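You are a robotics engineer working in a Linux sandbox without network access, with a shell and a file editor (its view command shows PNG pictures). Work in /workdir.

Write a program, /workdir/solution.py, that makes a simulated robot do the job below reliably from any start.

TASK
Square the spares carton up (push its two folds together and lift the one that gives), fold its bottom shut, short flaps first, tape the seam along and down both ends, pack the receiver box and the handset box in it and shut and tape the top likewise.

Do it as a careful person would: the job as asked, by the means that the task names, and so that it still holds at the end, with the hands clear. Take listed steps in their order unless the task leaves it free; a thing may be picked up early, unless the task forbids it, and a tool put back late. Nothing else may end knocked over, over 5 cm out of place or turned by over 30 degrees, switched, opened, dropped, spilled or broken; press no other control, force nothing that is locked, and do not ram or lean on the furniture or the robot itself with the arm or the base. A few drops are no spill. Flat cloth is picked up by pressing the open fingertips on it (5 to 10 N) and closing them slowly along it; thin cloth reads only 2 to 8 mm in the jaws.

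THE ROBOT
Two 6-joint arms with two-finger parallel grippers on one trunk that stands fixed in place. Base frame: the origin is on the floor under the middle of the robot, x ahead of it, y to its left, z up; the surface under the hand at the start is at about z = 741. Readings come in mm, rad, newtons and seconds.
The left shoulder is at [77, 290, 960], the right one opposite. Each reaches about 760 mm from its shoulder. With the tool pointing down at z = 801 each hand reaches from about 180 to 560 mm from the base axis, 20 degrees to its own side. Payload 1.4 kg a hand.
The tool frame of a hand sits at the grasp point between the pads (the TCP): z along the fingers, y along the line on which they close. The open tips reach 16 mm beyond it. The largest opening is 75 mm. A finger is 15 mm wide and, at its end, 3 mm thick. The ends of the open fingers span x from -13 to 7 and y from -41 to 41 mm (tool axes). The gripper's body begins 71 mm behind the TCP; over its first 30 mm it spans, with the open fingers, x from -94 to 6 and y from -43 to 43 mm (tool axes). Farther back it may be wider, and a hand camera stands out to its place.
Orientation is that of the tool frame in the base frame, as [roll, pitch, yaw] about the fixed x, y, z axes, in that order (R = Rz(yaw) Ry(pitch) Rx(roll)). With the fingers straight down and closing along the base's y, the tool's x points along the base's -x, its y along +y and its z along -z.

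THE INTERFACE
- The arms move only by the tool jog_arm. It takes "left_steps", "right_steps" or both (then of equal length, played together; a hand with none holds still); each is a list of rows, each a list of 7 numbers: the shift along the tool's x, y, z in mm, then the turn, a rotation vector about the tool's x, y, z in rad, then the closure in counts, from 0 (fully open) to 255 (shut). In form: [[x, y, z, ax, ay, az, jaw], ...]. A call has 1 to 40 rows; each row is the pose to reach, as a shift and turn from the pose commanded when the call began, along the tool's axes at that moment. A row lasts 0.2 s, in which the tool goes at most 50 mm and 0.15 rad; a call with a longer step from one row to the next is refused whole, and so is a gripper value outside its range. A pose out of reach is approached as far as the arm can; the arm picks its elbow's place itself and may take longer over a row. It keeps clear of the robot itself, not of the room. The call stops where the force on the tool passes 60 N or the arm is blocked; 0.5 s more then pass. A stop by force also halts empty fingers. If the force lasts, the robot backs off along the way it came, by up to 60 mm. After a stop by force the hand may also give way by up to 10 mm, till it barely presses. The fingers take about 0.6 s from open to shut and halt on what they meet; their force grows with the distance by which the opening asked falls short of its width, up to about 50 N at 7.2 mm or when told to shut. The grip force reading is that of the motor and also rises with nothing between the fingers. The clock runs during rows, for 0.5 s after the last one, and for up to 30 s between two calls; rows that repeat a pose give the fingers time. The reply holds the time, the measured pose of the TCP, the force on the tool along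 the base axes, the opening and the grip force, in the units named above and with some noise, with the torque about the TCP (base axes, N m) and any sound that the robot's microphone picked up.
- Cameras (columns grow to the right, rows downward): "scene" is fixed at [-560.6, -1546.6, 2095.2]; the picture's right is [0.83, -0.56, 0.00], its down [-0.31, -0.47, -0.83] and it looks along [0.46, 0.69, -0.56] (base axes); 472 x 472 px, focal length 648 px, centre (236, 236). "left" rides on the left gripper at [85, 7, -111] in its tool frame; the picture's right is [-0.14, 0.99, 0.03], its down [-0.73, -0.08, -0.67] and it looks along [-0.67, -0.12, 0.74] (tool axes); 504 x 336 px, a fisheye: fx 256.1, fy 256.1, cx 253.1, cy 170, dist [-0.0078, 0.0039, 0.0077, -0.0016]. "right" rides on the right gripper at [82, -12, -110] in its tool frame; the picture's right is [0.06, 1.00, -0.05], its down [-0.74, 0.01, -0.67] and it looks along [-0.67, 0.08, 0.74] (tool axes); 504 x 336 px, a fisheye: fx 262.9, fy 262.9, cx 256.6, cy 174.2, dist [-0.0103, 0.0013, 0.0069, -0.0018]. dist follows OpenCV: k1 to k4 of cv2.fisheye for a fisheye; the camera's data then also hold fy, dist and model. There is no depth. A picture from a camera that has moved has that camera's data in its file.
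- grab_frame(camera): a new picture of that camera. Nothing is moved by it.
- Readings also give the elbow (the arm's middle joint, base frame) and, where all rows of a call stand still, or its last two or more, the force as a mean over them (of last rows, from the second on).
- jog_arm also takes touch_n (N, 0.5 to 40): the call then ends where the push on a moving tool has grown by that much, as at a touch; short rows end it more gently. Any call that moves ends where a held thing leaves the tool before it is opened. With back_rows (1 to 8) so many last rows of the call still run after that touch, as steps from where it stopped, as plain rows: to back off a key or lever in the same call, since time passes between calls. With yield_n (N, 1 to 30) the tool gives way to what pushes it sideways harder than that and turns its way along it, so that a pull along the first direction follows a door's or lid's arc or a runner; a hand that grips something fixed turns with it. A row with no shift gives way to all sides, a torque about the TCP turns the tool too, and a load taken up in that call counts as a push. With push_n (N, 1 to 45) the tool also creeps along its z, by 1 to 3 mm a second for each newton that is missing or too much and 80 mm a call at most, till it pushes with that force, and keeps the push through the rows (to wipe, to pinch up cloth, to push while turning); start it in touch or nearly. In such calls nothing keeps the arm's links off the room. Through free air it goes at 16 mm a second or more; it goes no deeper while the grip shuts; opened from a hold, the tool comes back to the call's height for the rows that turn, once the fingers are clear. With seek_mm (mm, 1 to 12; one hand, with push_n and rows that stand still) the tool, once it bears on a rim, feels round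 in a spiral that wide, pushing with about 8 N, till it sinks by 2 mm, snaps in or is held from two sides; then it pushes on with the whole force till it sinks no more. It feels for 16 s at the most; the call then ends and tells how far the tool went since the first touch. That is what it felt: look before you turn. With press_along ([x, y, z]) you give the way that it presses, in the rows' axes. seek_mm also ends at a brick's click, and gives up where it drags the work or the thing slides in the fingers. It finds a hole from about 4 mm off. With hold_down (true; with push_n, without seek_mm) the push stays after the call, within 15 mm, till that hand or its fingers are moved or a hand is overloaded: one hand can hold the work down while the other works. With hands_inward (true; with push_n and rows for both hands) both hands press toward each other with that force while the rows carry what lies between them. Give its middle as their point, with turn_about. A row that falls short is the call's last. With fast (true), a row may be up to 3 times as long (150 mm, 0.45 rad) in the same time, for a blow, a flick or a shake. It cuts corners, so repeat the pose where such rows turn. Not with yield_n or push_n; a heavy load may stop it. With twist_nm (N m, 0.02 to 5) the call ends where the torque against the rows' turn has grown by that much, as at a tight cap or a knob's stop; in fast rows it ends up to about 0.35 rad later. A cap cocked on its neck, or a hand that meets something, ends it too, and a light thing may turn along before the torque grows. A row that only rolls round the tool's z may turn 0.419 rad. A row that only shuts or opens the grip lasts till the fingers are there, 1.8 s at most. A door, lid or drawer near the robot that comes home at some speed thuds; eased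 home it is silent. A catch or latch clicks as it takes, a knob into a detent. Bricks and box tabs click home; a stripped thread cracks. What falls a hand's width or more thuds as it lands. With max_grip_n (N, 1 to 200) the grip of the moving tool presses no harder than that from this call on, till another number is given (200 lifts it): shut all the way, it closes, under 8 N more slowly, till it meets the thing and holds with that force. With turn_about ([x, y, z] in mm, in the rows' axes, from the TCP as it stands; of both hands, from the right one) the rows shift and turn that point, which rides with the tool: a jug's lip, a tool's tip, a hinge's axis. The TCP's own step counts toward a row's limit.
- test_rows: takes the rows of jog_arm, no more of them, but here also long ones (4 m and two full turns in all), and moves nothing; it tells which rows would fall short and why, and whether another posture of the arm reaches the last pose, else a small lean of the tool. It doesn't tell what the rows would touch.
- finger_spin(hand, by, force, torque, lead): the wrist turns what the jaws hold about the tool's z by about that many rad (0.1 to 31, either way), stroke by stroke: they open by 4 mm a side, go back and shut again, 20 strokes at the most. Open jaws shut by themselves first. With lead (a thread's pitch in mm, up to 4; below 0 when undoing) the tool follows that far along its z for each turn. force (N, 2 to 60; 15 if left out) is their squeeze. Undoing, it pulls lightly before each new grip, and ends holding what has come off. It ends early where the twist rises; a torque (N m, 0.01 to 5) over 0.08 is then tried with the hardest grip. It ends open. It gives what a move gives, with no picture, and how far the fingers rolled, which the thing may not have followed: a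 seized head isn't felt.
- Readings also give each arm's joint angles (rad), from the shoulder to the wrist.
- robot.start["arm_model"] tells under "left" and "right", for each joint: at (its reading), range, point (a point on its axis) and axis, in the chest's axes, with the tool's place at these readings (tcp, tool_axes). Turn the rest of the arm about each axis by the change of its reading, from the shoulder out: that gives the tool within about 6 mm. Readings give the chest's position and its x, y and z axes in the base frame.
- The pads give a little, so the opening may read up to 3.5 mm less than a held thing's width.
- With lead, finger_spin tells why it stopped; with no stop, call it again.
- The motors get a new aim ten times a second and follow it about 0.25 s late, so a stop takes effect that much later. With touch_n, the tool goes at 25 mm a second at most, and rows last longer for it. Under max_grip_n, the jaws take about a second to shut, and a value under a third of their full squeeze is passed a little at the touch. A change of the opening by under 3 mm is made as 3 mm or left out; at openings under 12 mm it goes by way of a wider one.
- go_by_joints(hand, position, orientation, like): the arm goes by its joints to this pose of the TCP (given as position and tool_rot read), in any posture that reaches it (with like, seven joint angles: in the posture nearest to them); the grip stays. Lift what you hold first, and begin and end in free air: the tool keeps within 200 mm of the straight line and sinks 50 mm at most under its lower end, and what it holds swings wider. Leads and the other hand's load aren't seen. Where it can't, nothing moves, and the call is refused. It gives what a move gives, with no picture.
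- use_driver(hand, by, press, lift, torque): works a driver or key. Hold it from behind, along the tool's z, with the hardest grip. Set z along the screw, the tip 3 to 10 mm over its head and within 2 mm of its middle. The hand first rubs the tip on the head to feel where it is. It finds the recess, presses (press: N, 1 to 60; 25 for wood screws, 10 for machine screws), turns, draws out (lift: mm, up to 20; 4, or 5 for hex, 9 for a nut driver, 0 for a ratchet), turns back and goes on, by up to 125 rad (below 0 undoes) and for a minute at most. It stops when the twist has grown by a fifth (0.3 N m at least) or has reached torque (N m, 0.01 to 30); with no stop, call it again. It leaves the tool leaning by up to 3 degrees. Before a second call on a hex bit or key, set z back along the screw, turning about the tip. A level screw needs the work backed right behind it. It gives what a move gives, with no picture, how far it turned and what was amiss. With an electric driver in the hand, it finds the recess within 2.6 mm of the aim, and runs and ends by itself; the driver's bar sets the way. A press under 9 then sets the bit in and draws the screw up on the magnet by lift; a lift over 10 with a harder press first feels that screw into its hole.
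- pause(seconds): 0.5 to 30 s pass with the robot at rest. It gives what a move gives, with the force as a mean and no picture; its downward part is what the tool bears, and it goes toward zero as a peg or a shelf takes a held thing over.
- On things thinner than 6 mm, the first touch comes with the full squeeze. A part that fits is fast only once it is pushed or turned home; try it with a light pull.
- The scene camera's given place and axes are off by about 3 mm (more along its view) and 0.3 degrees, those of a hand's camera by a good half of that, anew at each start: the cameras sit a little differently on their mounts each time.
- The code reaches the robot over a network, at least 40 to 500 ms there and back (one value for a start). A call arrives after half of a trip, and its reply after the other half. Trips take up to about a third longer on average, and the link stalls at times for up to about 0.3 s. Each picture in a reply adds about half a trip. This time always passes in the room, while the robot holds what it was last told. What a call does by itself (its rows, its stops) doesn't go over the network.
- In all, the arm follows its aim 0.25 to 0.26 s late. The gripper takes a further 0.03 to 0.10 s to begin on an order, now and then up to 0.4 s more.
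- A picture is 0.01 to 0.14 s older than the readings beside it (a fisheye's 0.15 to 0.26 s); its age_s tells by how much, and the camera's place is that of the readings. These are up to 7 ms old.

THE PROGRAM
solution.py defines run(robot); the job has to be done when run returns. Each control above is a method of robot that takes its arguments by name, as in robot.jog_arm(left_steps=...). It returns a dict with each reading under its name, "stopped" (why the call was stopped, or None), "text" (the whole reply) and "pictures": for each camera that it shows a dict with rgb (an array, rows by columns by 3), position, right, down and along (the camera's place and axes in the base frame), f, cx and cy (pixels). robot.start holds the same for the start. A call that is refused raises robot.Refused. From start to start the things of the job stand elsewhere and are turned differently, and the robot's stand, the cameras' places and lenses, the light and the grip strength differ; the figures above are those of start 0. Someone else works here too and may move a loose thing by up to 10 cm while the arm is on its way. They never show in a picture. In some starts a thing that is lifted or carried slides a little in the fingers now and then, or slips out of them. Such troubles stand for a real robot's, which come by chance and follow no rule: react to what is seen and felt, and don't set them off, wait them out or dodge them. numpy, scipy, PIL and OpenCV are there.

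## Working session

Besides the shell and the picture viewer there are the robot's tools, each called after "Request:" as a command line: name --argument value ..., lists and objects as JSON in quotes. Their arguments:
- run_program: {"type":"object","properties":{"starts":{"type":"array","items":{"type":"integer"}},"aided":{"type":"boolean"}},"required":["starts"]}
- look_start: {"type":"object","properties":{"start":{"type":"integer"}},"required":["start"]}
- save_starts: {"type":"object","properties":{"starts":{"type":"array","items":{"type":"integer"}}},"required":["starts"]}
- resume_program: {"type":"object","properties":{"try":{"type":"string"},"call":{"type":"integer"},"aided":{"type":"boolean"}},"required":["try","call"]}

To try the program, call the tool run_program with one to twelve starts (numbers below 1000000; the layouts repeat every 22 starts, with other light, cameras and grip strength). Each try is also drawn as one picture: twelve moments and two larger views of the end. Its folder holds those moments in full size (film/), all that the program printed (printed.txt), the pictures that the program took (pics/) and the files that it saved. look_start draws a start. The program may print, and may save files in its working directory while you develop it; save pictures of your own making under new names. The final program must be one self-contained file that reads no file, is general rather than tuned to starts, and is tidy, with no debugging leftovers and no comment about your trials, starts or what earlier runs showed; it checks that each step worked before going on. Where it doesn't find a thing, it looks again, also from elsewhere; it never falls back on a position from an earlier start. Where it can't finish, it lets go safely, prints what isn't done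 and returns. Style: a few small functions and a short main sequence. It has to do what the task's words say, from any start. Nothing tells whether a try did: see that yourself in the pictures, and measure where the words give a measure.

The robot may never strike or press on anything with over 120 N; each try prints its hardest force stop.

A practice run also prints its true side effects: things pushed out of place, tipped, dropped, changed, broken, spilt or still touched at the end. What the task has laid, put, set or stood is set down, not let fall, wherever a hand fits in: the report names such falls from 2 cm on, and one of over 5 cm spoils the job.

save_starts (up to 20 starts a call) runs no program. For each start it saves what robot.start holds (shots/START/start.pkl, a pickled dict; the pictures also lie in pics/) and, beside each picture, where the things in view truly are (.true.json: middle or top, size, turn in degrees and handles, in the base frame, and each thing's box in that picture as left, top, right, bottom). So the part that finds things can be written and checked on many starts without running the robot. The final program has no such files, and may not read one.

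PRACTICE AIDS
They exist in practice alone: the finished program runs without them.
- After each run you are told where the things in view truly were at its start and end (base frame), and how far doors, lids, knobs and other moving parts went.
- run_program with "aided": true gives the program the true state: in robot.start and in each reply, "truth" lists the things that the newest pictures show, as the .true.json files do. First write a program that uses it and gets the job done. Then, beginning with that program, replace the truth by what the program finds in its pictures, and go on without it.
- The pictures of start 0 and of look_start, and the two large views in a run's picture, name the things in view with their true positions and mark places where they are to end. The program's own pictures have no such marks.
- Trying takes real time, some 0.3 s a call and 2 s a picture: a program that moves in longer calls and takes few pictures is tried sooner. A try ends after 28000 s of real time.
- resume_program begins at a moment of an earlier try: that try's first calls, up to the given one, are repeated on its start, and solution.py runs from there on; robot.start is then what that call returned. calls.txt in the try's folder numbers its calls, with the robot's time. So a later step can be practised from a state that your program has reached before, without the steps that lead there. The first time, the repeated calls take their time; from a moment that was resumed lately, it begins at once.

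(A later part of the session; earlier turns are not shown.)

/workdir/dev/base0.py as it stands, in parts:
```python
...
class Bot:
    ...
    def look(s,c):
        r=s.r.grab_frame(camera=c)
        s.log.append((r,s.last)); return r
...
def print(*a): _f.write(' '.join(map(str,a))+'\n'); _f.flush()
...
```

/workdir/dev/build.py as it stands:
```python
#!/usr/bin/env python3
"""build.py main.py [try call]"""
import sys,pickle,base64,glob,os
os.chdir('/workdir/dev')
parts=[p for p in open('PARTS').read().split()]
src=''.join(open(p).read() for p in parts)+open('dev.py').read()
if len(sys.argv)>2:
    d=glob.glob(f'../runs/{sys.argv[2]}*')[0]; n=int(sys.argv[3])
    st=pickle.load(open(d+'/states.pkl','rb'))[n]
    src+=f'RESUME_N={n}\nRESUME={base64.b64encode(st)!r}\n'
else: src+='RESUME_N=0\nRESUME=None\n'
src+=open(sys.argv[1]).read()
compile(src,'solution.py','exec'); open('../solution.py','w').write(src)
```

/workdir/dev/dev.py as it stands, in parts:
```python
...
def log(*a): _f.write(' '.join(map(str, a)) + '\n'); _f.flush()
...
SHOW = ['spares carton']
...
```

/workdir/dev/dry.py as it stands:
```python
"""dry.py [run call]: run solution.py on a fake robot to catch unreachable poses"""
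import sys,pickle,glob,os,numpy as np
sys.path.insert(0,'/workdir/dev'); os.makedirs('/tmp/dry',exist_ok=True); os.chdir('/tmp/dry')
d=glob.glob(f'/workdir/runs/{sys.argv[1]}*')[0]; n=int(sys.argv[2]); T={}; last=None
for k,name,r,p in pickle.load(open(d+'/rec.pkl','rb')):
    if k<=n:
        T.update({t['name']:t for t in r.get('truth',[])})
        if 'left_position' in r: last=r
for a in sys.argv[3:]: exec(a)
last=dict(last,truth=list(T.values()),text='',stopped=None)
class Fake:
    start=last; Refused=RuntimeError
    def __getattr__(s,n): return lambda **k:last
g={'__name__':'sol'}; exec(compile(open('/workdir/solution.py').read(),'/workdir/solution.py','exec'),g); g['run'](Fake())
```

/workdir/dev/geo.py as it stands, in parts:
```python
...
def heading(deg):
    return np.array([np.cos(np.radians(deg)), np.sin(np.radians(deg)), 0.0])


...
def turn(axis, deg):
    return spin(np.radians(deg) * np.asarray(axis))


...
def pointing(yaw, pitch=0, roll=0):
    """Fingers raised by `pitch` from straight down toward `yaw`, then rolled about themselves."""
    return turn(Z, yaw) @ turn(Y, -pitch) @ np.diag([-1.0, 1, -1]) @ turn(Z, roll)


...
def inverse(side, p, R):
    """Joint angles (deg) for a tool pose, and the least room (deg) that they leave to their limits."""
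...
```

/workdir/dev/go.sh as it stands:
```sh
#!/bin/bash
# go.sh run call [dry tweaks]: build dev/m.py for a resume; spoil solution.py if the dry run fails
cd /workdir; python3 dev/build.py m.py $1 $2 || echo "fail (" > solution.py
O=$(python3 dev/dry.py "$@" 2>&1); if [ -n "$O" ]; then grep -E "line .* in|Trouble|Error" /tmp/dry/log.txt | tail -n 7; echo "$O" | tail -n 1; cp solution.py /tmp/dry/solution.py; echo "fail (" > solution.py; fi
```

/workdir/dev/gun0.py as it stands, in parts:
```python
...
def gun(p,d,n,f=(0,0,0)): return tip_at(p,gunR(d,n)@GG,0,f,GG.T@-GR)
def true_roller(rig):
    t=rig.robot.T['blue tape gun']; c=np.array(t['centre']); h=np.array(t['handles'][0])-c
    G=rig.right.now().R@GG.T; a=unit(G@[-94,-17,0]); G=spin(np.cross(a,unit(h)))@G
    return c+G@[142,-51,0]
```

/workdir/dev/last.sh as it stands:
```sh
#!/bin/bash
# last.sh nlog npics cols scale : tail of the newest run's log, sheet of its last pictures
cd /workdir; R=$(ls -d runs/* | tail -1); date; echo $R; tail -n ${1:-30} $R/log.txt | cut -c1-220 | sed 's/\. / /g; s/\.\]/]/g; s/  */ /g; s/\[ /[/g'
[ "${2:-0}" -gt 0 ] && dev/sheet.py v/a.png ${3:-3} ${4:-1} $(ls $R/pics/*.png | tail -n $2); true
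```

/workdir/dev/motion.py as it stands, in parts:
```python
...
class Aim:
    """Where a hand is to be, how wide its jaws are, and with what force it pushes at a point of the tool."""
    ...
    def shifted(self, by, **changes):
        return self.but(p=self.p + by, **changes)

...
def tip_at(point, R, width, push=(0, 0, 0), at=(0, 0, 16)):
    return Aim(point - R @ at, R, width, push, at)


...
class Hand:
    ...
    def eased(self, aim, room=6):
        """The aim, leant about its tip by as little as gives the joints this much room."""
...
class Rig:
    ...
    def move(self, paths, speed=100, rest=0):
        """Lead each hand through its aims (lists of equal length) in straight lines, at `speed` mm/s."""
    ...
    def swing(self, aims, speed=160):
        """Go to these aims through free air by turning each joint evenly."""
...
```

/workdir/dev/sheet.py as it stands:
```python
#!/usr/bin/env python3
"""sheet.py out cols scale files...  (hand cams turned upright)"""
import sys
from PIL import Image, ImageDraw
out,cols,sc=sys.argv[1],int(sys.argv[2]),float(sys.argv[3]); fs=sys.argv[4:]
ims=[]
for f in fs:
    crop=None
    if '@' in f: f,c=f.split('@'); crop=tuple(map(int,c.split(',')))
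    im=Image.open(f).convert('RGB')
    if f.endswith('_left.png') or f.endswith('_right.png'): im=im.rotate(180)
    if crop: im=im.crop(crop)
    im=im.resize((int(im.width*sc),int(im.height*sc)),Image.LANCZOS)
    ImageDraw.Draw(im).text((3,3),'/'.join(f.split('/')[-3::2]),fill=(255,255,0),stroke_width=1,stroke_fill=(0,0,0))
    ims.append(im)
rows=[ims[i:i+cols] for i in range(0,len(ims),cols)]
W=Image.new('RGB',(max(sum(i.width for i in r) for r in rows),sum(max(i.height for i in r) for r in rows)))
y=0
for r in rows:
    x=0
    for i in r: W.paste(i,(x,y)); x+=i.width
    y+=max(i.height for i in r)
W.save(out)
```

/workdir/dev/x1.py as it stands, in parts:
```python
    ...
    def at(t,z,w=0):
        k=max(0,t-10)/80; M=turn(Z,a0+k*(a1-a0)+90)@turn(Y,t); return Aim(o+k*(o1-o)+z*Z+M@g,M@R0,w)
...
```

View /workdir/v/a.png

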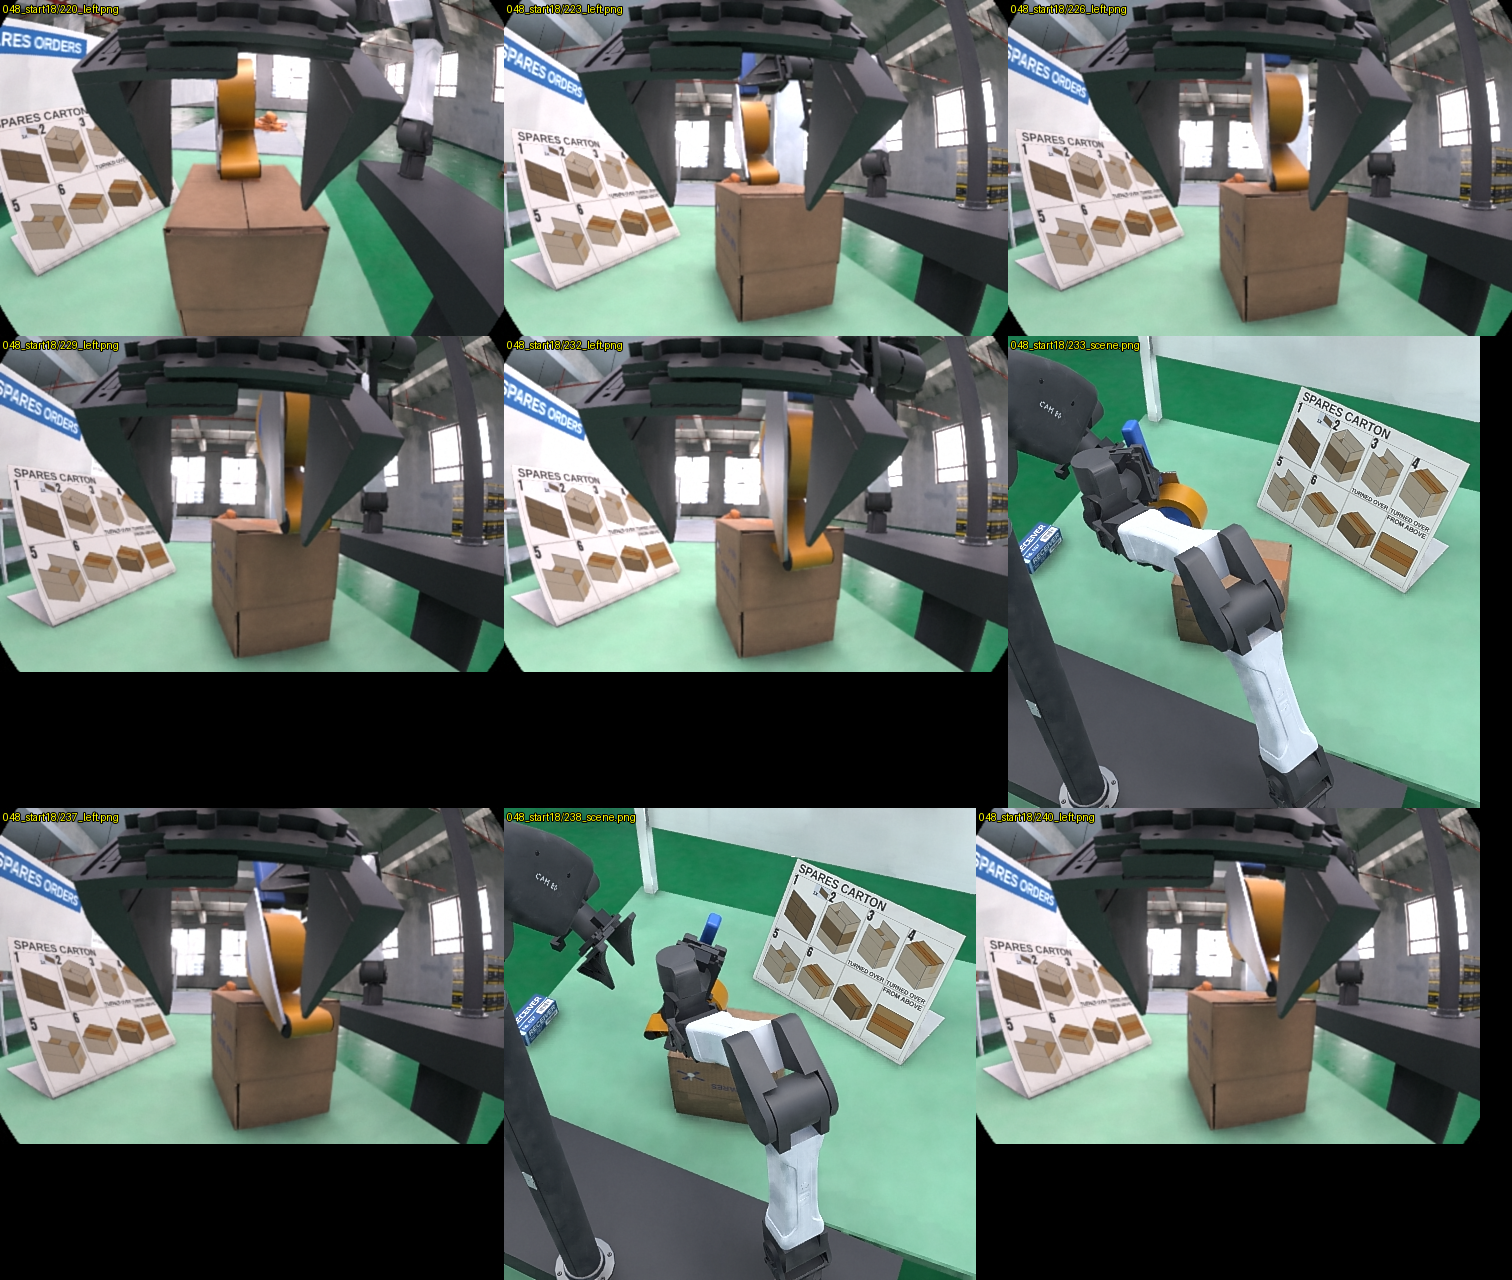

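```bash
cd /workdir && cat > dev/zoom.py <<'E'
#!/usr/bin/env python3
"""zoom.py x0 y0 x1 y1 scale cols files... -> v/a.png"""
import sys,cv2,numpy as np
x0,y0,x1,y1=map(int,sys.argv[1:5]); s=float(sys.argv[5]); c=int(sys.argv[6])
I=[cv2.resize(cv2.imread(f)[y0:y1,x0:x1],None,fx=s,fy=s,interpolation=cv2.INTER_CUBIC) for f in sys.argv[7:]]
while len(I)%c: I.append(0*I[0])
cv2.imwrite('/workdir/v/a.png',np.vstack([np.hstack(I[i:i+c]) for i in range(0,len(I),c)]))
E
chmod +x dev/zoom.py; cd runs/048_start18/pics; ../../../dev/zoom.py 200 130 360 260 3 4 229_left.png 232_left.png 237_left.png 240_left.png
```

```text
(no output)
```

View /workdir/v/a.png

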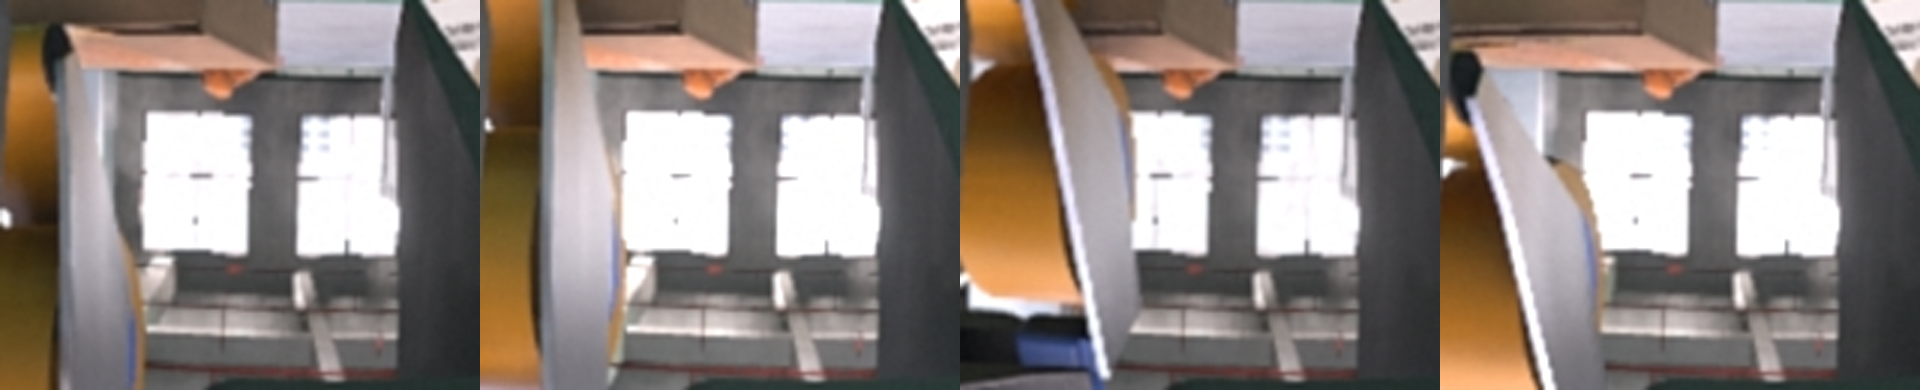

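```bash
cd /workdir && sed -i "s/cv2.imread(f)\[y0/(cv2.imread(f) if 'scene' in f else cv2.imread(f)[::-1,::-1])[y0/" dev/zoom.py; cd runs/048_start18/pics; ../../../dev/zoom.py 200 130 360 260 2.5 4 229_left.png 232_left.png 237_left.png 240_left.png
```

```text
(no output)
```

View /workdir/v/a.png

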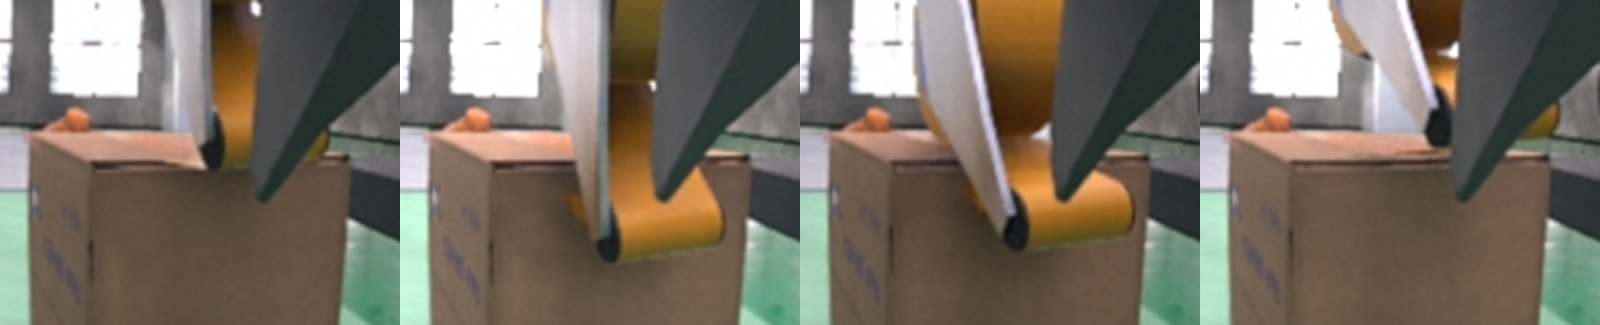

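```bash
cd /workdir
cat > dev/m.py <<'E'
SHOW.append('blue tape gun')
def main(rig):
    L,Rh=rig.left,rig.right; look=lambda c='scene':rig.robot.grab_frame(camera=c)
    c=np.array([431.5,-21,909.]); a=-78; u=heading(a); v=heading(a+90); d=a+180
    def go(way,**k):
        rig.move({Rh:way},80,**k); r=true_roller(rig)-c; log('   roller uvz',np.array([r@u,r@v,r[2]]))
    go(gun(c-150*u+90*Z,d,20)); look('left')
    go(gun(c+200*u+90*Z,d,20)); look('left'); look()
    rig.swing({L:L.eased(Aim([420,60,990],pointing(-80,10),75))}); look('left')
E
dev/go.sh 048 185
```

```text
(no output)
```

Request:
resume_program --try "048_start18" --call 185 --aided true

```text
start 18: the program ran to its end; ended at 379 s after 7 calls; force stops 0; side effects: sp handset on the floor; sp gun is still touched; sp handset was dropped, not set down; picture: runs/049_start18/film.png
truly, at the start (base frame, mm): spares carton middle [400.0, -87.0, 737.0], turned -86.0 degrees; receiver box middle [541.0, 118.0, 754.0], turned 78.0 degrees; spares carton inside top [355.0, -90.0, 808.0], turned -86.0 degrees; handset box middle [370.0, 162.0, 751.0], turned 178.0 degrees; spares carton back wall middle [408.0, -227.0, 745.0], turned to 178.0 degrees (shut 90.0, open 0.0); spares carton back bottom flap middle [322.0, -232.0, 745.0], turned to 0.0 degrees (shut 90.0, open 0.0); spares carton front bottom flap middle [314.0, -93.0, 737.0], turned to 0.0 degrees (shut 90.0, open 0.0); spares carton left wall middle [398.0, -57.0, 743.0], turned to 2.0 degrees (shut 90.0, open 0.0); spares carton left bottom flap middle [316.0, -62.0, 743.0], turned to 0.0 degrees (shut 90.0, open 0.0); spares carton back top flap middle [494.0, -222.0, 745.0], turned to 0.0 degrees (shut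 90.0, open 0.0); spares carton front top flap middle [486.0, -82.0, 737.0], turned to 0.0 degrees (shut 90.0, open 0.0); spares carton left top flap middle [480.0, -52.0, 743.0], turned to 0.0 degrees (shut 90.0, open 0.0); carton leaflet middle [798.0, -151.0, 868.0], turned -107.0 degrees
truly, at the end (base frame, mm): spares carton middle [360.0, -35.0, 856.0], turned -77.0 degrees; receiver box middle [420.0, 471.0, 754.0], turned 1.0 degrees; spares carton inside top [430.0, -19.0, 901.0], turned -77.0 degrees; blue tape gun middle [502.0, -302.0, 1116.0], turned 115.0 degrees; spares carton left bottom flap middle [415.0, 46.0, 901.0], turned to 93.6 degrees (shut 90.0, open 0.0); spares carton back bottom flap middle [465.0, -10.0, 907.0], turned to 90.6 degrees (shut 90.0, open 0.0); spares carton front bottom flap middle [395.0, -27.0, 907.0], turned to 90.6 degrees (shut 90.0, open 0.0); spares carton left wall middle [407.0, 80.0, 856.0], turned to 90.3 degrees (shut 90.0, open 0.0); spares carton back wall middle [500.0, -2.0, 856.0], turned to 89.7 degrees (shut 90.0, open 0.0); spares carton right bottom flap middle [444.0, -84.0, 900.0], turned to 95.7 degrees (shut 90.0, open 0.0); spares carton left top flap middle [407.0, 80.0, 774.0], turned to 1.3 degrees (shut 90.0, open 0.0); spares carton right wall middle [453.0, -118.0, 856.0], turned to 90.3 degrees (shut 90.0, open 0.0); spares carton front top flap middle [360.0, -35.0, 770.0], turned to 0.0 degrees (shut 90.0, open 0.0); spares carton right top flap middle [453.0, -118.0, 774.0], turned to -0.0 degrees (shut 90.0, open 0.0)
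truly, parts that move: spares carton back wall turns from 90 (shut) to 0 (open) degrees: 178 at the start, 89.7 to 178 on the way, 89.7 at the end; spares carton back bottom flap turns from 90 (shut) to 0 (open) degrees: 0 at the start, 0 to 90.7 on the way, 90.6 at the end; spares carton front bottom flap turns from 90 (shut) to 0 (open) degrees: 0 at the start, 0 to 90.7 on the way, 90.6 at the end; spares carton left wall turns from 90 (shut) to 0 (open) degrees: 2 at the start, 2 to 90.3 on the way, 90.3 at the end; spares carton left bottom flap turns from 90 (shut) to 0 (open) degrees: 0 at the start, 0 to 94.7 on the way, 93.6 at the end; spares carton back top flap turns from 90 (shut) to 0 (open) degrees: 0 at the start, 0 to 0.9 on the way, 0.6 at the end; spares carton front top flap turns from 90 (shut) to 0 (open) degrees: 0 at the start, 0 to 0 on the way, 0 at the end; spares carton left top flap turns from 90 (shut) to 0 (open) degrees: 0 at the start, 0 to 1.3 on the way, 1.3 at the end
```

```bash
cd /workdir && dev/last.sh 60 4 2 1.5
```

```text
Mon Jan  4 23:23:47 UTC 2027
runs/049_start18
#186 jog_ 369.7 R [400 126 999] e [-2.4 0.5 -4 ] [-0 0 1] w22 f [0.1 -0.3 0.3] TEXT heard: snap
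 bB=91 fB=91 lB=94 lW=90 rB=96 rW=90 spa[360, -35, 856]y-77t90 blu[430, 39, 1113]y118t86
 roller uvz [-147.4 0.4 82.2]
#187 grab left
 bB=91 fB=91 lB=94 lW=90 rB=96 rW=90 spa[360, -35, 856]y-77t90 blu[430, 40, 1113]y118t86
#188 jog_ 375.0 R [473 -217 999] e [-1 -0.1 -3.8] [-0 0 -0] w22 f [-0.5 -0.3 0.8]
 bB=91 fB=91 lB=94 lW=90 rB=96 rW=90 spa[360, -35, 856]y-77t90 blu[502, -302, 1115]y115t85
 roller uvz [193.3 -0 90.3]
#189 grab left
 bB=91 fB=91 lB=94 lW=90 rB=96 rW=90 spa[360, -35, 856]y-77t90 blu[502, -302, 1116]y115t85
#190 grab scene
#191 jog_ 378.6 L [420 57 974] e [-2 0 -2.3] [0 1 -0] w75 f [0.1 -0 0.7]
#192 grab left
```

View /workdir/v/a.png

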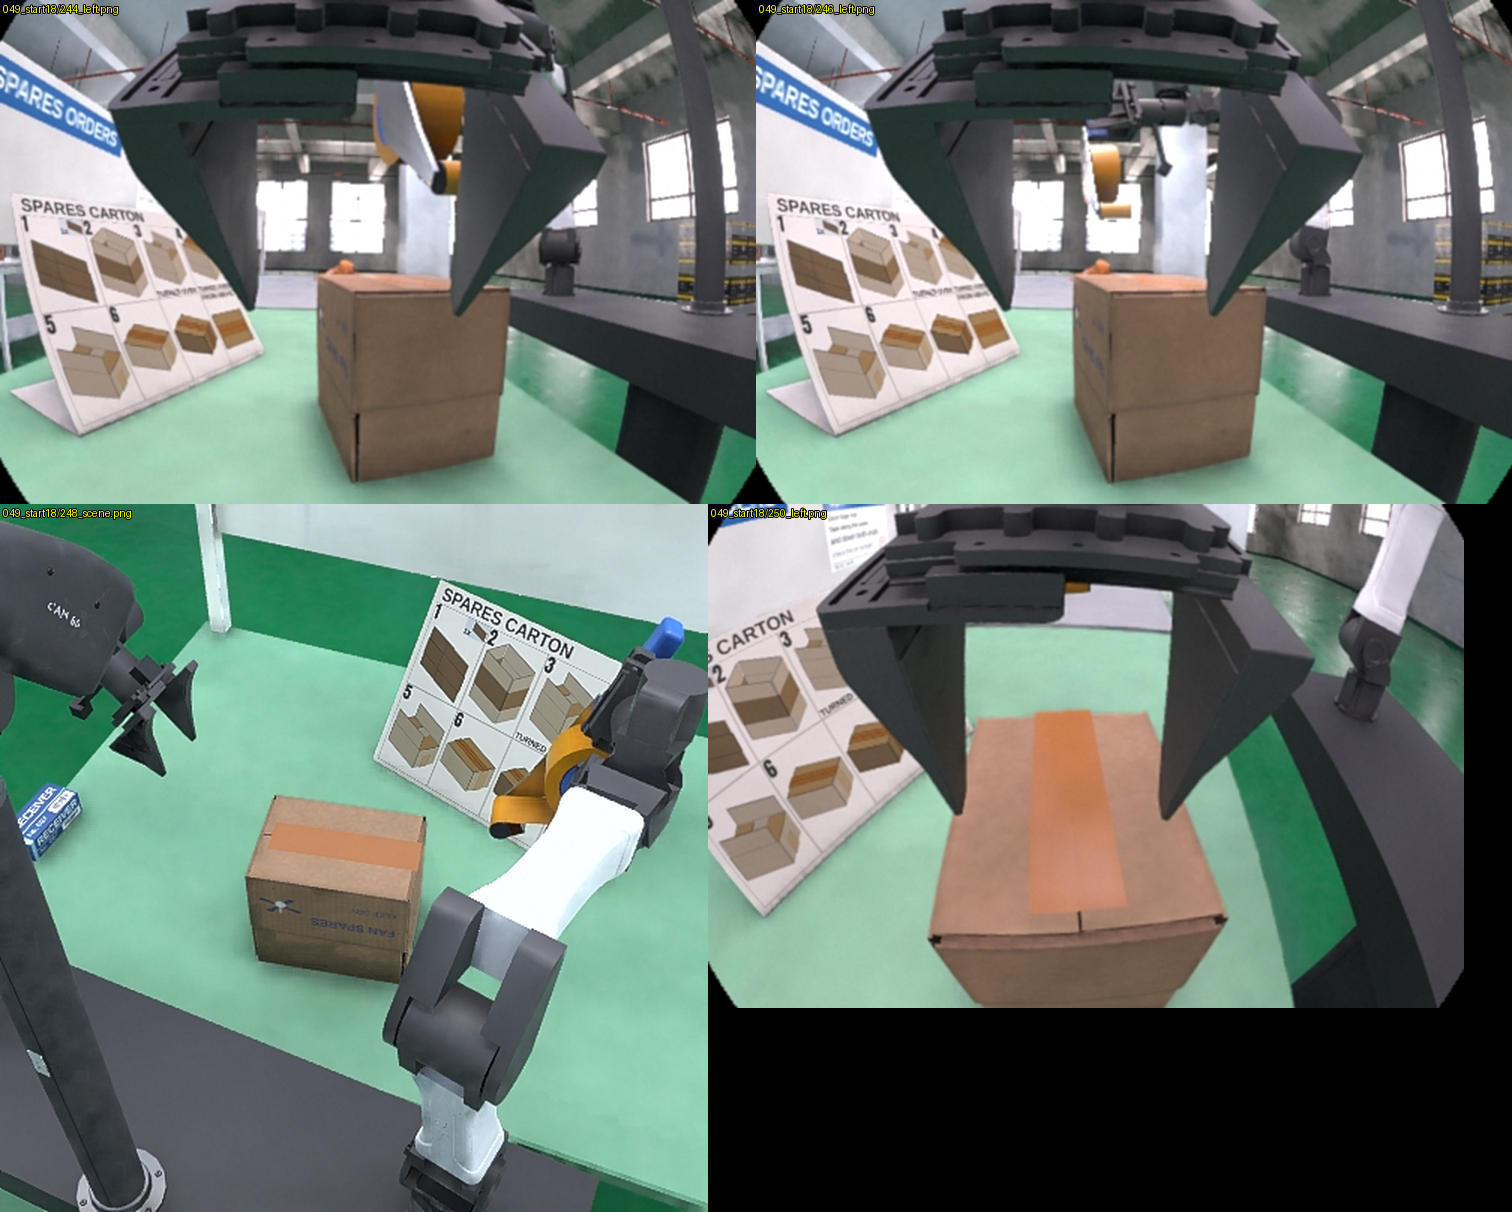

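```bash
cd /workdir
cat dev/coll.py; cat > dev/gunk.py <<'E'
from coll import *
def gunR(d,n):
    d=heading(d); n=np.radians(n); gx=-Z*np.cos(n)+d*np.sin(n); gz=np.cross(Z,d); return np.c_[gx,np.cross(gz,gx),gz]
def grasp(side,tau): return np.array([-192,34,-3.]),(pointing(180,-tau) if side=='nose' else pointing(0,tau))
def tapepath(c,d,top,n0):
    D=heading(d); c=np.r_[c,top]
    return [(c-130*D-45*Z,n0),(c-114*D+20*Z,n0),(c+12*Z,-25),(c+114*D+12*Z,-55),(c+114*D-45*Z,-55)]
def room(c,d,side,tau,tops=(912,842)):
    g,G=grasp(side,tau); best=-99
    for n0 in (5,):
      m=[]
      for top in tops:
        for p,n in tapepath(c,d,top,n0):
            R=gunR(d,n); m.append(inverse('right',p+R@g,R@G)[1])
      best=max(best,min(m))
    return best
if __name__=='__main__':
 for side,taus in (('nose',(-40,-20,0,20,40)),('tail',(0,25,45))):
  for tau in taus:
    print(side,'tau',tau)
    for d in range(0,360,20):
        r=sorted(((room((x,y),d,side,tau),x,y) for x in range(360,581,45) for y in range(-200,201,50)),reverse=True)
        if r[0][0]>3: print('  d',d,[(int(a),x,y) for a,x,y in r[:4]],sum(a>8 for a,_,_ in r),'at(450,-10): %d'%room((450,-10),d,side,tau))
E
cd dev; python3 gunk.py
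```

```text
from geo import *
np.set_printoptions(precision=1,suppress=True,linewidth=220)
def seg(a,b,n=6): return np.linspace(a,b,n)
def hand_points(w):
    P=[]
    front=[(7,16,3),(11,0,5),(14,-15,8),(20,-40,18),(20,-62,23)]
    back=[(-7,16,3),(-15,0,5),(-25,-15,7),(-46,-46,12),(-68,-58,16),(-92,-62,20)]
    for s in(1,-1):
        for e in(front,back):
            for a,b in zip(e,e[1:]):
                for k in(0,1): P+=list(seg([a[0],s*(w/2+k*a[2]),a[1]],[b[0],s*(w/2+k*b[2]),b[1]],4))
    for z in(-71,-101):
        for y in(-43,0,43): P+=list(seg([-94,y,z],[6,y,z],5))
    for z in(-125,-150,-175,-195):
        for a in range(0,360,45): P.append(np.array([-44,0,z])+31*heading(a))
    P+=list(seg([-10,0,-122],[85,0,-122],6))
    for y in(-27,0,27): P+=[[104,y,-120],[87,y,-101],[87,y,-139],[69,y,-120]]
    return np.array(P,float)
_H={}
def arm_points(side,p,R,w=0):
    q,room=inverse(side,p,R); L=links(side,q)
    if w not in _H: _H[w]=hand_points(w)
    P=[p+_H[w]@R.T]
    o,M=L[3]
    P.append(o+np.array([np.array([74,0,z])+32*heading(a) for z in(40,92) for a in range(0,360,45)]+[np.array([36*np.cos(a),y,36*np.sin(a)]) for y in(-36,36) for a in np.arange(8)*np.pi/4])@M.T)
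    o,M=L[2]
    P.append(o+np.array([[x,y,60+z] for x in range(0,240,40) for y in(-25,25) for z in(-25,25)])@M.T)
    return np.vstack(P),q,room
def boxdist(P,c,R,half):
    d=np.abs((P-c)@R)-half
    return np.linalg.norm(np.maximum(d,0),axis=-1)+np.minimum(d.max(-1),0)
def plate(P): return boxdist(P,np.array([0,0,865.]),np.eye(3),np.array([125,400,30.])).min()
nose tau -40
nose tau -20
  d 120 [(5, 540, 100), (2, 540, 50), (2, 495, 150), (0, 540, 0)] 0 at(450,-10): -14
  d 140 [(28, 540, 200), (20, 540, 150), (18, 495, 200), (13, 495, 150)] 6 at(450,-10): -13
  d 160 [(5, 450, 200), (4, 405, 200), (3, 360, 200), (0, 495, 150)] 0 at(450,-10): -33
nose tau 0
  d 80 [(24, 540, -200), (19, 495, -200), (18, 495, -150), (10, 450, -200)] 6 at(450,-10): -73
  d 100 [(28, 540, -150), (28, 540, -100), (26, 540, -50), (25, 540, -200)] 20 at(450,-10): 23
  d 120 [(37, 540, 50), (36, 540, 0), (32, 495, 50), (31, 495, 0)] 28 at(450,-10): 27
  d 140 [(39, 495, 150), (37, 450, 150), (36, 405, 150), (34, 405, 200)] 26 at(450,-10): 12
  d 160 [(25, 360, 200), (25, 405, 200), (18, 450, 150), (18, 360, 150)] 8 at(450,-10): -3
nose tau 20
  d 100 [(28, 540, -200), (25, 540, -150), (24, 495, -200), (22, 495, -150)] 12 at(450,-10): -80
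  d 120 [(40, 540, -150), (38, 540, -200), (37, 495, -200), (37, 540, -100)] 25 at(450,-10): 25
  d 140 [(40, 450, -50), (39, 450, 0), (38, 450, 50), (38, 450, 100)] 29 at(450,-10): 39
  d 160 [(39, 360, 50), (37, 360, 100), (28, 360, 0), (26, 405, 0)] 8 at(450,-10): -20
nose tau 40
  d 120 [(22, 450, -150), (20, 405, -200), (20, 450, -200), (20, 405, -150)] 7 at(450,-10): -76
  d 140 [(21, 360, 0), (21, 360, -50), (21, 360, -100), (18, 405, -50)] 7 at(450,-10): -29
tail tau 0
tail tau 25
tail tau 45
```

```bash
cd /workdir && cat dev/cam.py dev/sheet.py && dev/sheet.py v/a.png 3 1 shots/0/pics/000_scene.png shots/4/pics/000_scene.png shots/18/pics/000_scene.png shots/5/pics/000_scene.png shots/9/pics/000_scene.png shots/13/pics/000_scene.png
```

```text
import numpy as np, cv2, json, glob, pickle
def project(c,P):
    d=np.asarray(P,float)-np.asarray(c['position'])
    x,y,z=d@np.asarray(c['right']),d@np.asarray(c['down']),d@np.asarray(c['along'])
    if c.get('model')=='fisheye':
        r=np.hypot(x,y)+1e-9; t=np.arctan2(r,z); k=c['dist']
        s=t*(1+k[0]*t**2+k[1]*t**4+k[2]*t**6+k[3]*t**8)/r
        return np.stack([c['cx']+c['f']*x*s,c['cy']+c['fy']*y*s],-1)
    return np.stack([c['cx']+c['f']*x/z,c['cy']+c['f']*y/z],-1)
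def ray(c,uv):
    uv=np.asarray(uv,float)
    x=(uv[...,0]-c['cx'])/c['f']; y=(uv[...,1]-c['cy'])/c.get('fy',c['f']); z=np.ones_like(x)
    if c.get('model')=='fisheye':
        rd=np.hypot(x,y)+1e-9; t=rd.copy(); k=c['dist']
        for _ in range(8): t=rd/(1+k[0]*t**2+k[1]*t**4+k[2]*t**6+k[3]*t**8)
        x,y,z=x/rd*np.sin(t),y/rd*np.sin(t),np.cos(t)
    d=x[...,None]*np.asarray(c['right'])+y[...,None]*np.asarray(c['down'])+z[...,None]*np.asarray(c['along'])
    return d/np.linalg.norm(d,axis=-1,keepdims=True)
def load(png):
    c=json.load(open(png[:-4]+'.json')); c['rgb']=cv2.imread(png)[...,::-1].copy()
    for k in ('position','right','down','along'): c[k]=np.array(c[k])
    return c
def truth(i):
    T={}
    for f in glob.glob(f'/workdir/shots/{i}/pics/*.true.json'):
        for t in json.load(open(f))['things']: T[t['name']]=t
    return T
def start(i): return pickle.load(open(f'/workdir/shots/{i}/start.pkl','rb'))
def ortho(c,o,ex,ey,w,h,s):
    u,v=np.meshgrid((np.arange(w)-w/2)/s,(h/2-np.arange(h))/s)
    uv=(project(c,np.array(o)+u[...,None]*np.array(ex)+v[...,None]*np.array(ey))-0.5).astype(np.float32)
    return cv2.remap(c['rgb'],uv[...,0],uv[...,1],cv2.INTER_CUBIC)
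def save(f,rgb): cv2.imwrite(f,np.ascontiguousarray(rgb[...,::-1]))
#!/usr/bin/env python3
"""sheet.py out cols scale files...  (hand cams turned upright)"""
import sys
from PIL import Image, ImageDraw
out,cols,sc=sys.argv[1],int(sys.argv[2]),float(sys.argv[3]); fs=sys.argv[4:]
ims=[]
for f in fs:
    crop=None
    if '@' in f: f,c=f.split('@'); crop=tuple(map(int,c.split(',')))
    im=Image.open(f).convert('RGB')
    if f.endswith('_left.png') or f.endswith('_right.png'): im=im.rotate(180)
    if crop: im=im.crop(crop)
    im=im.resize((int(im.width*sc),int(im.height*sc)),Image.LANCZOS)
    ImageDraw.Draw(im).text((3,3),'/'.join(f.split('/')[-3::2]),fill=(255,255,0),stroke_width=1,stroke_fill=(0,0,0))
    ims.append(im)
rows=[ims[i:i+cols] for i in range(0,len(ims),cols)]
W=Image.new('RGB',(max(sum(i.width for i in r) for r in rows),sum(max(i.height for i in r) for r in rows)))
y=0
for r in rows:
    x=0
    for i in r: W.paste(i,(x,y)); x+=i.width
    y+=max(i.height for i in r)
W.save(out)
```

View /workdir/v/a.png

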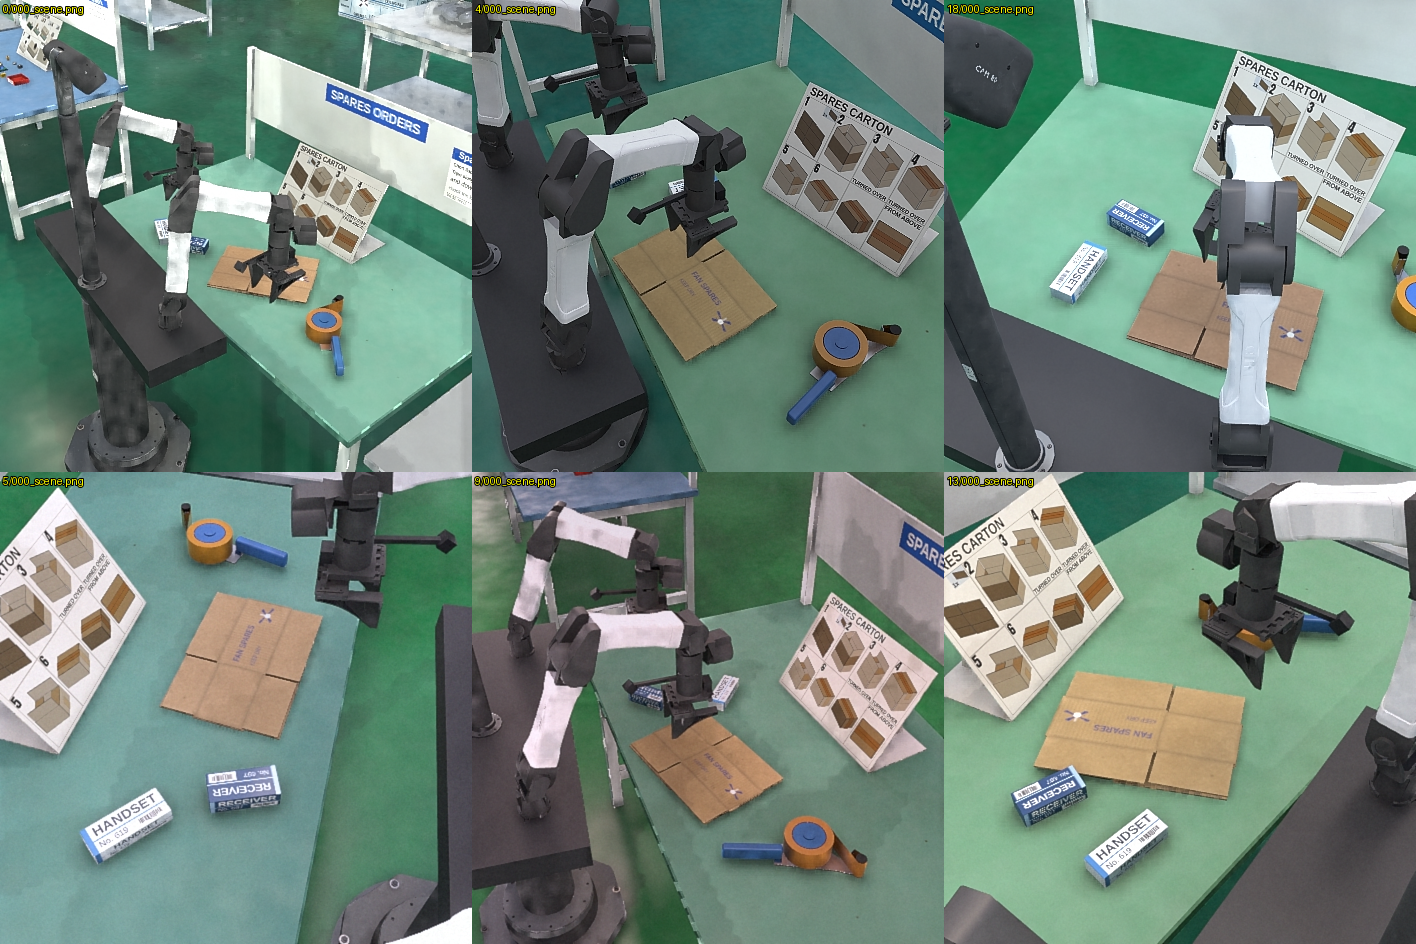

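```bash
cd /workdir && cat > dev/m.py <<'E'
SHOW.append('blue tape gun')
def main(rig):
    L,Rh=rig.left,rig.right; look=lambda c='scene':rig.robot.grab_frame(camera=c)
    c=np.array([430,-19,909.]); a=-77
    rig.swing({Rh:gun([470,-400,1000],90,10)})
    on=lambda c,a,f,z=0:tip_at(c+z*Z,turn(heading(50),-20)@pointing(a),70,-f*Z)
    rig.swing({L:on(c,a+90,0,20)})
    rig.move({L:[on(c,a+90,0),on(c,a+90,5)]},50)
    rig.move({L:[on(c,a+90-k,5) for k in (20,40,60)]},80); look()
    c1=np.array([440,-70,909.])
    rig.move({L:[on(c+(c1-c)*(k-60)/90,a+90-k,5) for k in (80,100,120,150)]},80); look()
E
dev/go.sh 049 192
```

```text
(no output)
```

Request:
resume_program --try "049_start18" --call 192 --aided true

```text
start 18: the program ran to its end; ended at 398 s after 7 calls; force stops 0; side effects: sp handset on the floor; sp carton front bottom is still touched; sp gun is still touched; sp handset was dropped, not set down; picture: runs/050_start18/film.png
truly, at the start (base frame, mm): spares carton middle [400.0, -87.0, 737.0], turned -86.0 degrees; receiver box middle [541.0, 118.0, 754.0], turned 78.0 degrees; spares carton inside top [355.0, -90.0, 808.0], turned -86.0 degrees; handset box middle [370.0, 162.0, 751.0], turned 178.0 degrees; spares carton back wall middle [408.0, -227.0, 745.0], turned to 178.0 degrees (shut 90.0, open 0.0); spares carton back bottom flap middle [322.0, -232.0, 745.0], turned to 0.0 degrees (shut 90.0, open 0.0); spares carton front bottom flap middle [314.0, -93.0, 737.0], turned to 0.0 degrees (shut 90.0, open 0.0); spares carton left wall middle [398.0, -57.0, 743.0], turned to 2.0 degrees (shut 90.0, open 0.0); spares carton left bottom flap middle [316.0, -62.0, 743.0], turned to 0.0 degrees (shut 90.0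, open 0.0); spares carton back top flap middle [494.0, -222.0, 745.0], turned to 0.0 degrees (shut 90.0, open 0.0); spares carton front top flap middle [486.0, -82.0, 737.0], turned to 0.0 degrees (shut 90.0, open 0.0); spares carton left top flap middle [480.0, -52.0, 743.0], turned to 0.0 degrees (shut 90.0, open 0.0); carton leaflet middle [798.0, -151.0, 868.0], turned -107.0 degrees
truly, at the end (base frame, mm): spares carton middle [398.0, -20.0, 856.0], turned -86.0 degrees; spares carton inside top [469.0, -15.0, 901.0], turned -86.0 degrees; spares carton right bottom flap middle [474.0, -81.0, 900.0], turned to 95.6 degrees (shut 90.0, open 0.0); spares carton front bottom flap middle [433.0, -18.0, 907.0], turned to 90.6 degrees (shut 90.0, open 0.0); blue tape gun middle [478.0, -464.0, 1133.0], turned 112.0 degrees; spares carton back bottom flap middle [505.0, -12.0, 907.0], turned to 90.6 degrees (shut 90.0, open 0.0); spares carton right wall middle [476.0, -116.0, 856.0], turned to 90.3 degrees (shut 90.0, open 0.0); spares carton left bottom flap middle [465.0, 51.0, 901.0], turned to 93.5 degrees (shut 90.0, open 0.0); spares carton back wall middle [541.0, -9.0, 856.0], turned to 89.7 degrees (shut 90.0, open 0.0); spares carton right top flap middle [476.0, -116.0, 774.0], turned to -0.0 degrees (shut 90.0, open 0.0); spares carton left wall middle [462.0, 87.0, 856.0], turned to 90.3 degrees (shut 90.0, open 0.0); spares carton front top flap middle [396.0, -20.0, 770.0], turned to -2.5 degrees (shut 90.0, open 0.0); spares carton left top flap middle [462.0, 86.0, 774.0], turned to 1.3 degrees (shut 90.0, open 0.0); carton leaflet middle [798.0, -151.0, 868.0], turned -107.0 degrees
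truly, parts that move: spares carton back wall turns from 90 (shut) to 0 (open) degrees: 178 at the start, 89.7 to 178 on the way, 89.7 at the end; spares carton back bottom flap turns from 90 (shut) to 0 (open) degrees: 0 at the start, 0 to 90.6 on the way, 90.6 at the end; spares carton front bottom flap turns from 90 (shut) to 0 (open) degrees: 0 at the start, 0 to 90.6 on the way, 90.6 at the end; spares carton left wall turns from 90 (shut) to 0 (open) degrees: 2 at the start, 2 to 90.3 on the way, 90.3 at the end; spares carton left bottom flap turns from 90 (shut) to 0 (open) degrees: 0 at the start, 0 to 93.7 on the way, 93.5 at the end; spares carton back top flap turns from 90 (shut) to 0 (open) degrees: 0 at the start, 0 to 0.6 on the way, 0.6 at the end; spares carton front top flap turns from 90 (shut) to 0 (open) degrees: 0 at the start, -2.5 to 0.2 on the way, -2.5 at the end; spares carton left top flap turns from 90 (shut) to 0 (open) degrees: 0 at the start, 0 to 1.3 on the way, 1.3 at the end
```

```bash
cd /workdir && dev/last.sh 60 2 2 1.5
```

```text
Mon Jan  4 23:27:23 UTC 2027
runs/050_start18
#193 jog_ 380.7 R [470 -400 1000] e [-1.9 -0.9 -2.9] [-0 1 -0] w22 f [0.2 0.2 0.3]
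 bB=91 fB=91 lB=94 lW=90 rW=90 spa[360, -35, 856]y-77t90 blu[478, -464, 1133]y112t85
#194 jog_ 385.0 L [430 -19 929] e [-0.1 1.4 -2.6] [0 0 0] w72 f [-0.2 0.2 0.6]
#195 jog_ 386.7 L [430 -19 909] e [3.7 -2.1 10.1] [-1 -2 0] w72 f [-0.2 -1 -7.5]
 bB=91 fB=91 lB=94 lW=90 rW=90 spa[364, -39, 856]y-77t90 blu[478, -464, 1133]y112t85
#196 jog_ 390.9 L [430 -19 909] e [0.4 -1.1 3.2] [-1 0 1] w72 f [0.7 0.1 -6 ]
 bB=91 fB=91 lB=94 lW=90 rW=90 spa[380, -25, 856]y-83t90 blu[478, -464, 1133]y112t85
#197 grab scene
 bB=91 fB=91 lB=94 lW=90 rB=96 rW=90 spa[380, -25, 856]y-83t90 blu[478, -464, 1133]y112t85
#198 jog_ 397.2 L [440 -70 909] e [-1.8 -1.1 13.3] [-1 -1 -0] w72 f [1.9 -0.5 -8.6]
 bB=91 fB=91 fT=-2 lB=94 lW=90 rB=96 rW=90 spa[398, -20, 856]y-86t90 blu[478, -464, 1133]y112t85
#199 grab scene
```

View /workdir/v/a.png

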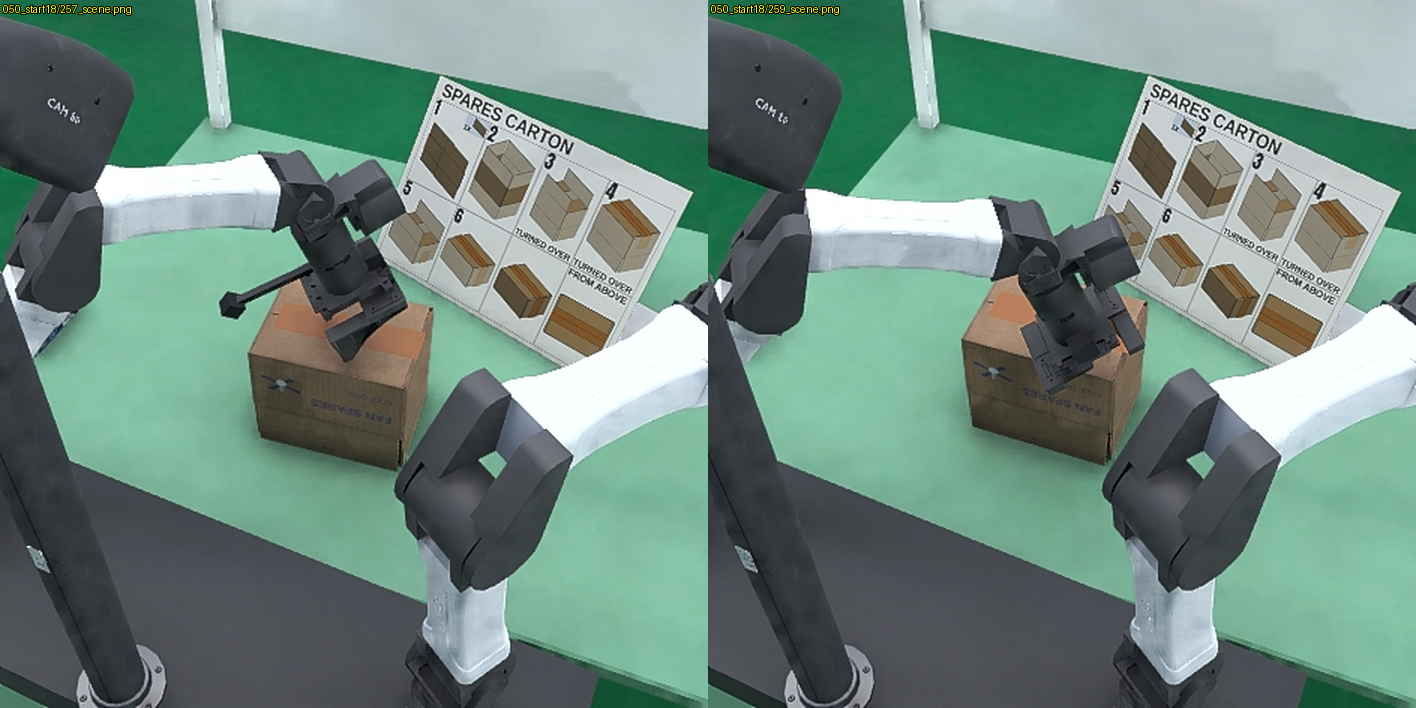

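```bash
cd /workdir && cat > dev/m.py <<'E'
def main(rig):
    L,Rh=rig.left,rig.right; look=lambda c='scene':rig.robot.grab_frame(camera=c)
    c=np.array([431.5,-21,909.]); a=-78; u=heading(a); v=heading(a+90); d=a+180
    Rh.offset=np.array([-10,-12,-9.]); Rh.aim=Rh.aim.shifted(Rh.offset); look()
    def go(way,**k):
        rig.move({Rh:way},40,**k); r=true_roller(rig)-c; log('   roller uvz',np.array([r@u,r@v,r[2]]))
    go(gun(c+125*u-60*Z,d,10))
    for i,f in enumerate((1,1.5,2,2.5,3,4,5)):
        go(gun(c+112*u+(-60+4*i)*Z,d,10,-f*u),rest=1)
    go(gun(c+112*u-10*Z,d,10,-5*u))
    arc=lambda t,f:gun(c+102*u+10*(np.cos(t)*u+np.sin(t)*Z),d,10,-f*(np.cos(t)*u+np.sin(t)*Z))
    go(arc(0,5)); go(arc(.5,5)); go(arc(1,5)); go(arc(1.57,5))
    go(gun(c+50*u+10*Z,d,10,-5*Z))
    for n in (25,35,42,48,54,60): go(gun(c+50*u+10*Z,d,n,-5*Z))
    look('left'); look()
    go(gun(c+40*u+50*Z,d,50)); look('left')
    go(gun(c+240*u+80*Z,d,10)); look()
E
dev/go.sh 046 150
```

```text
(no output)
```

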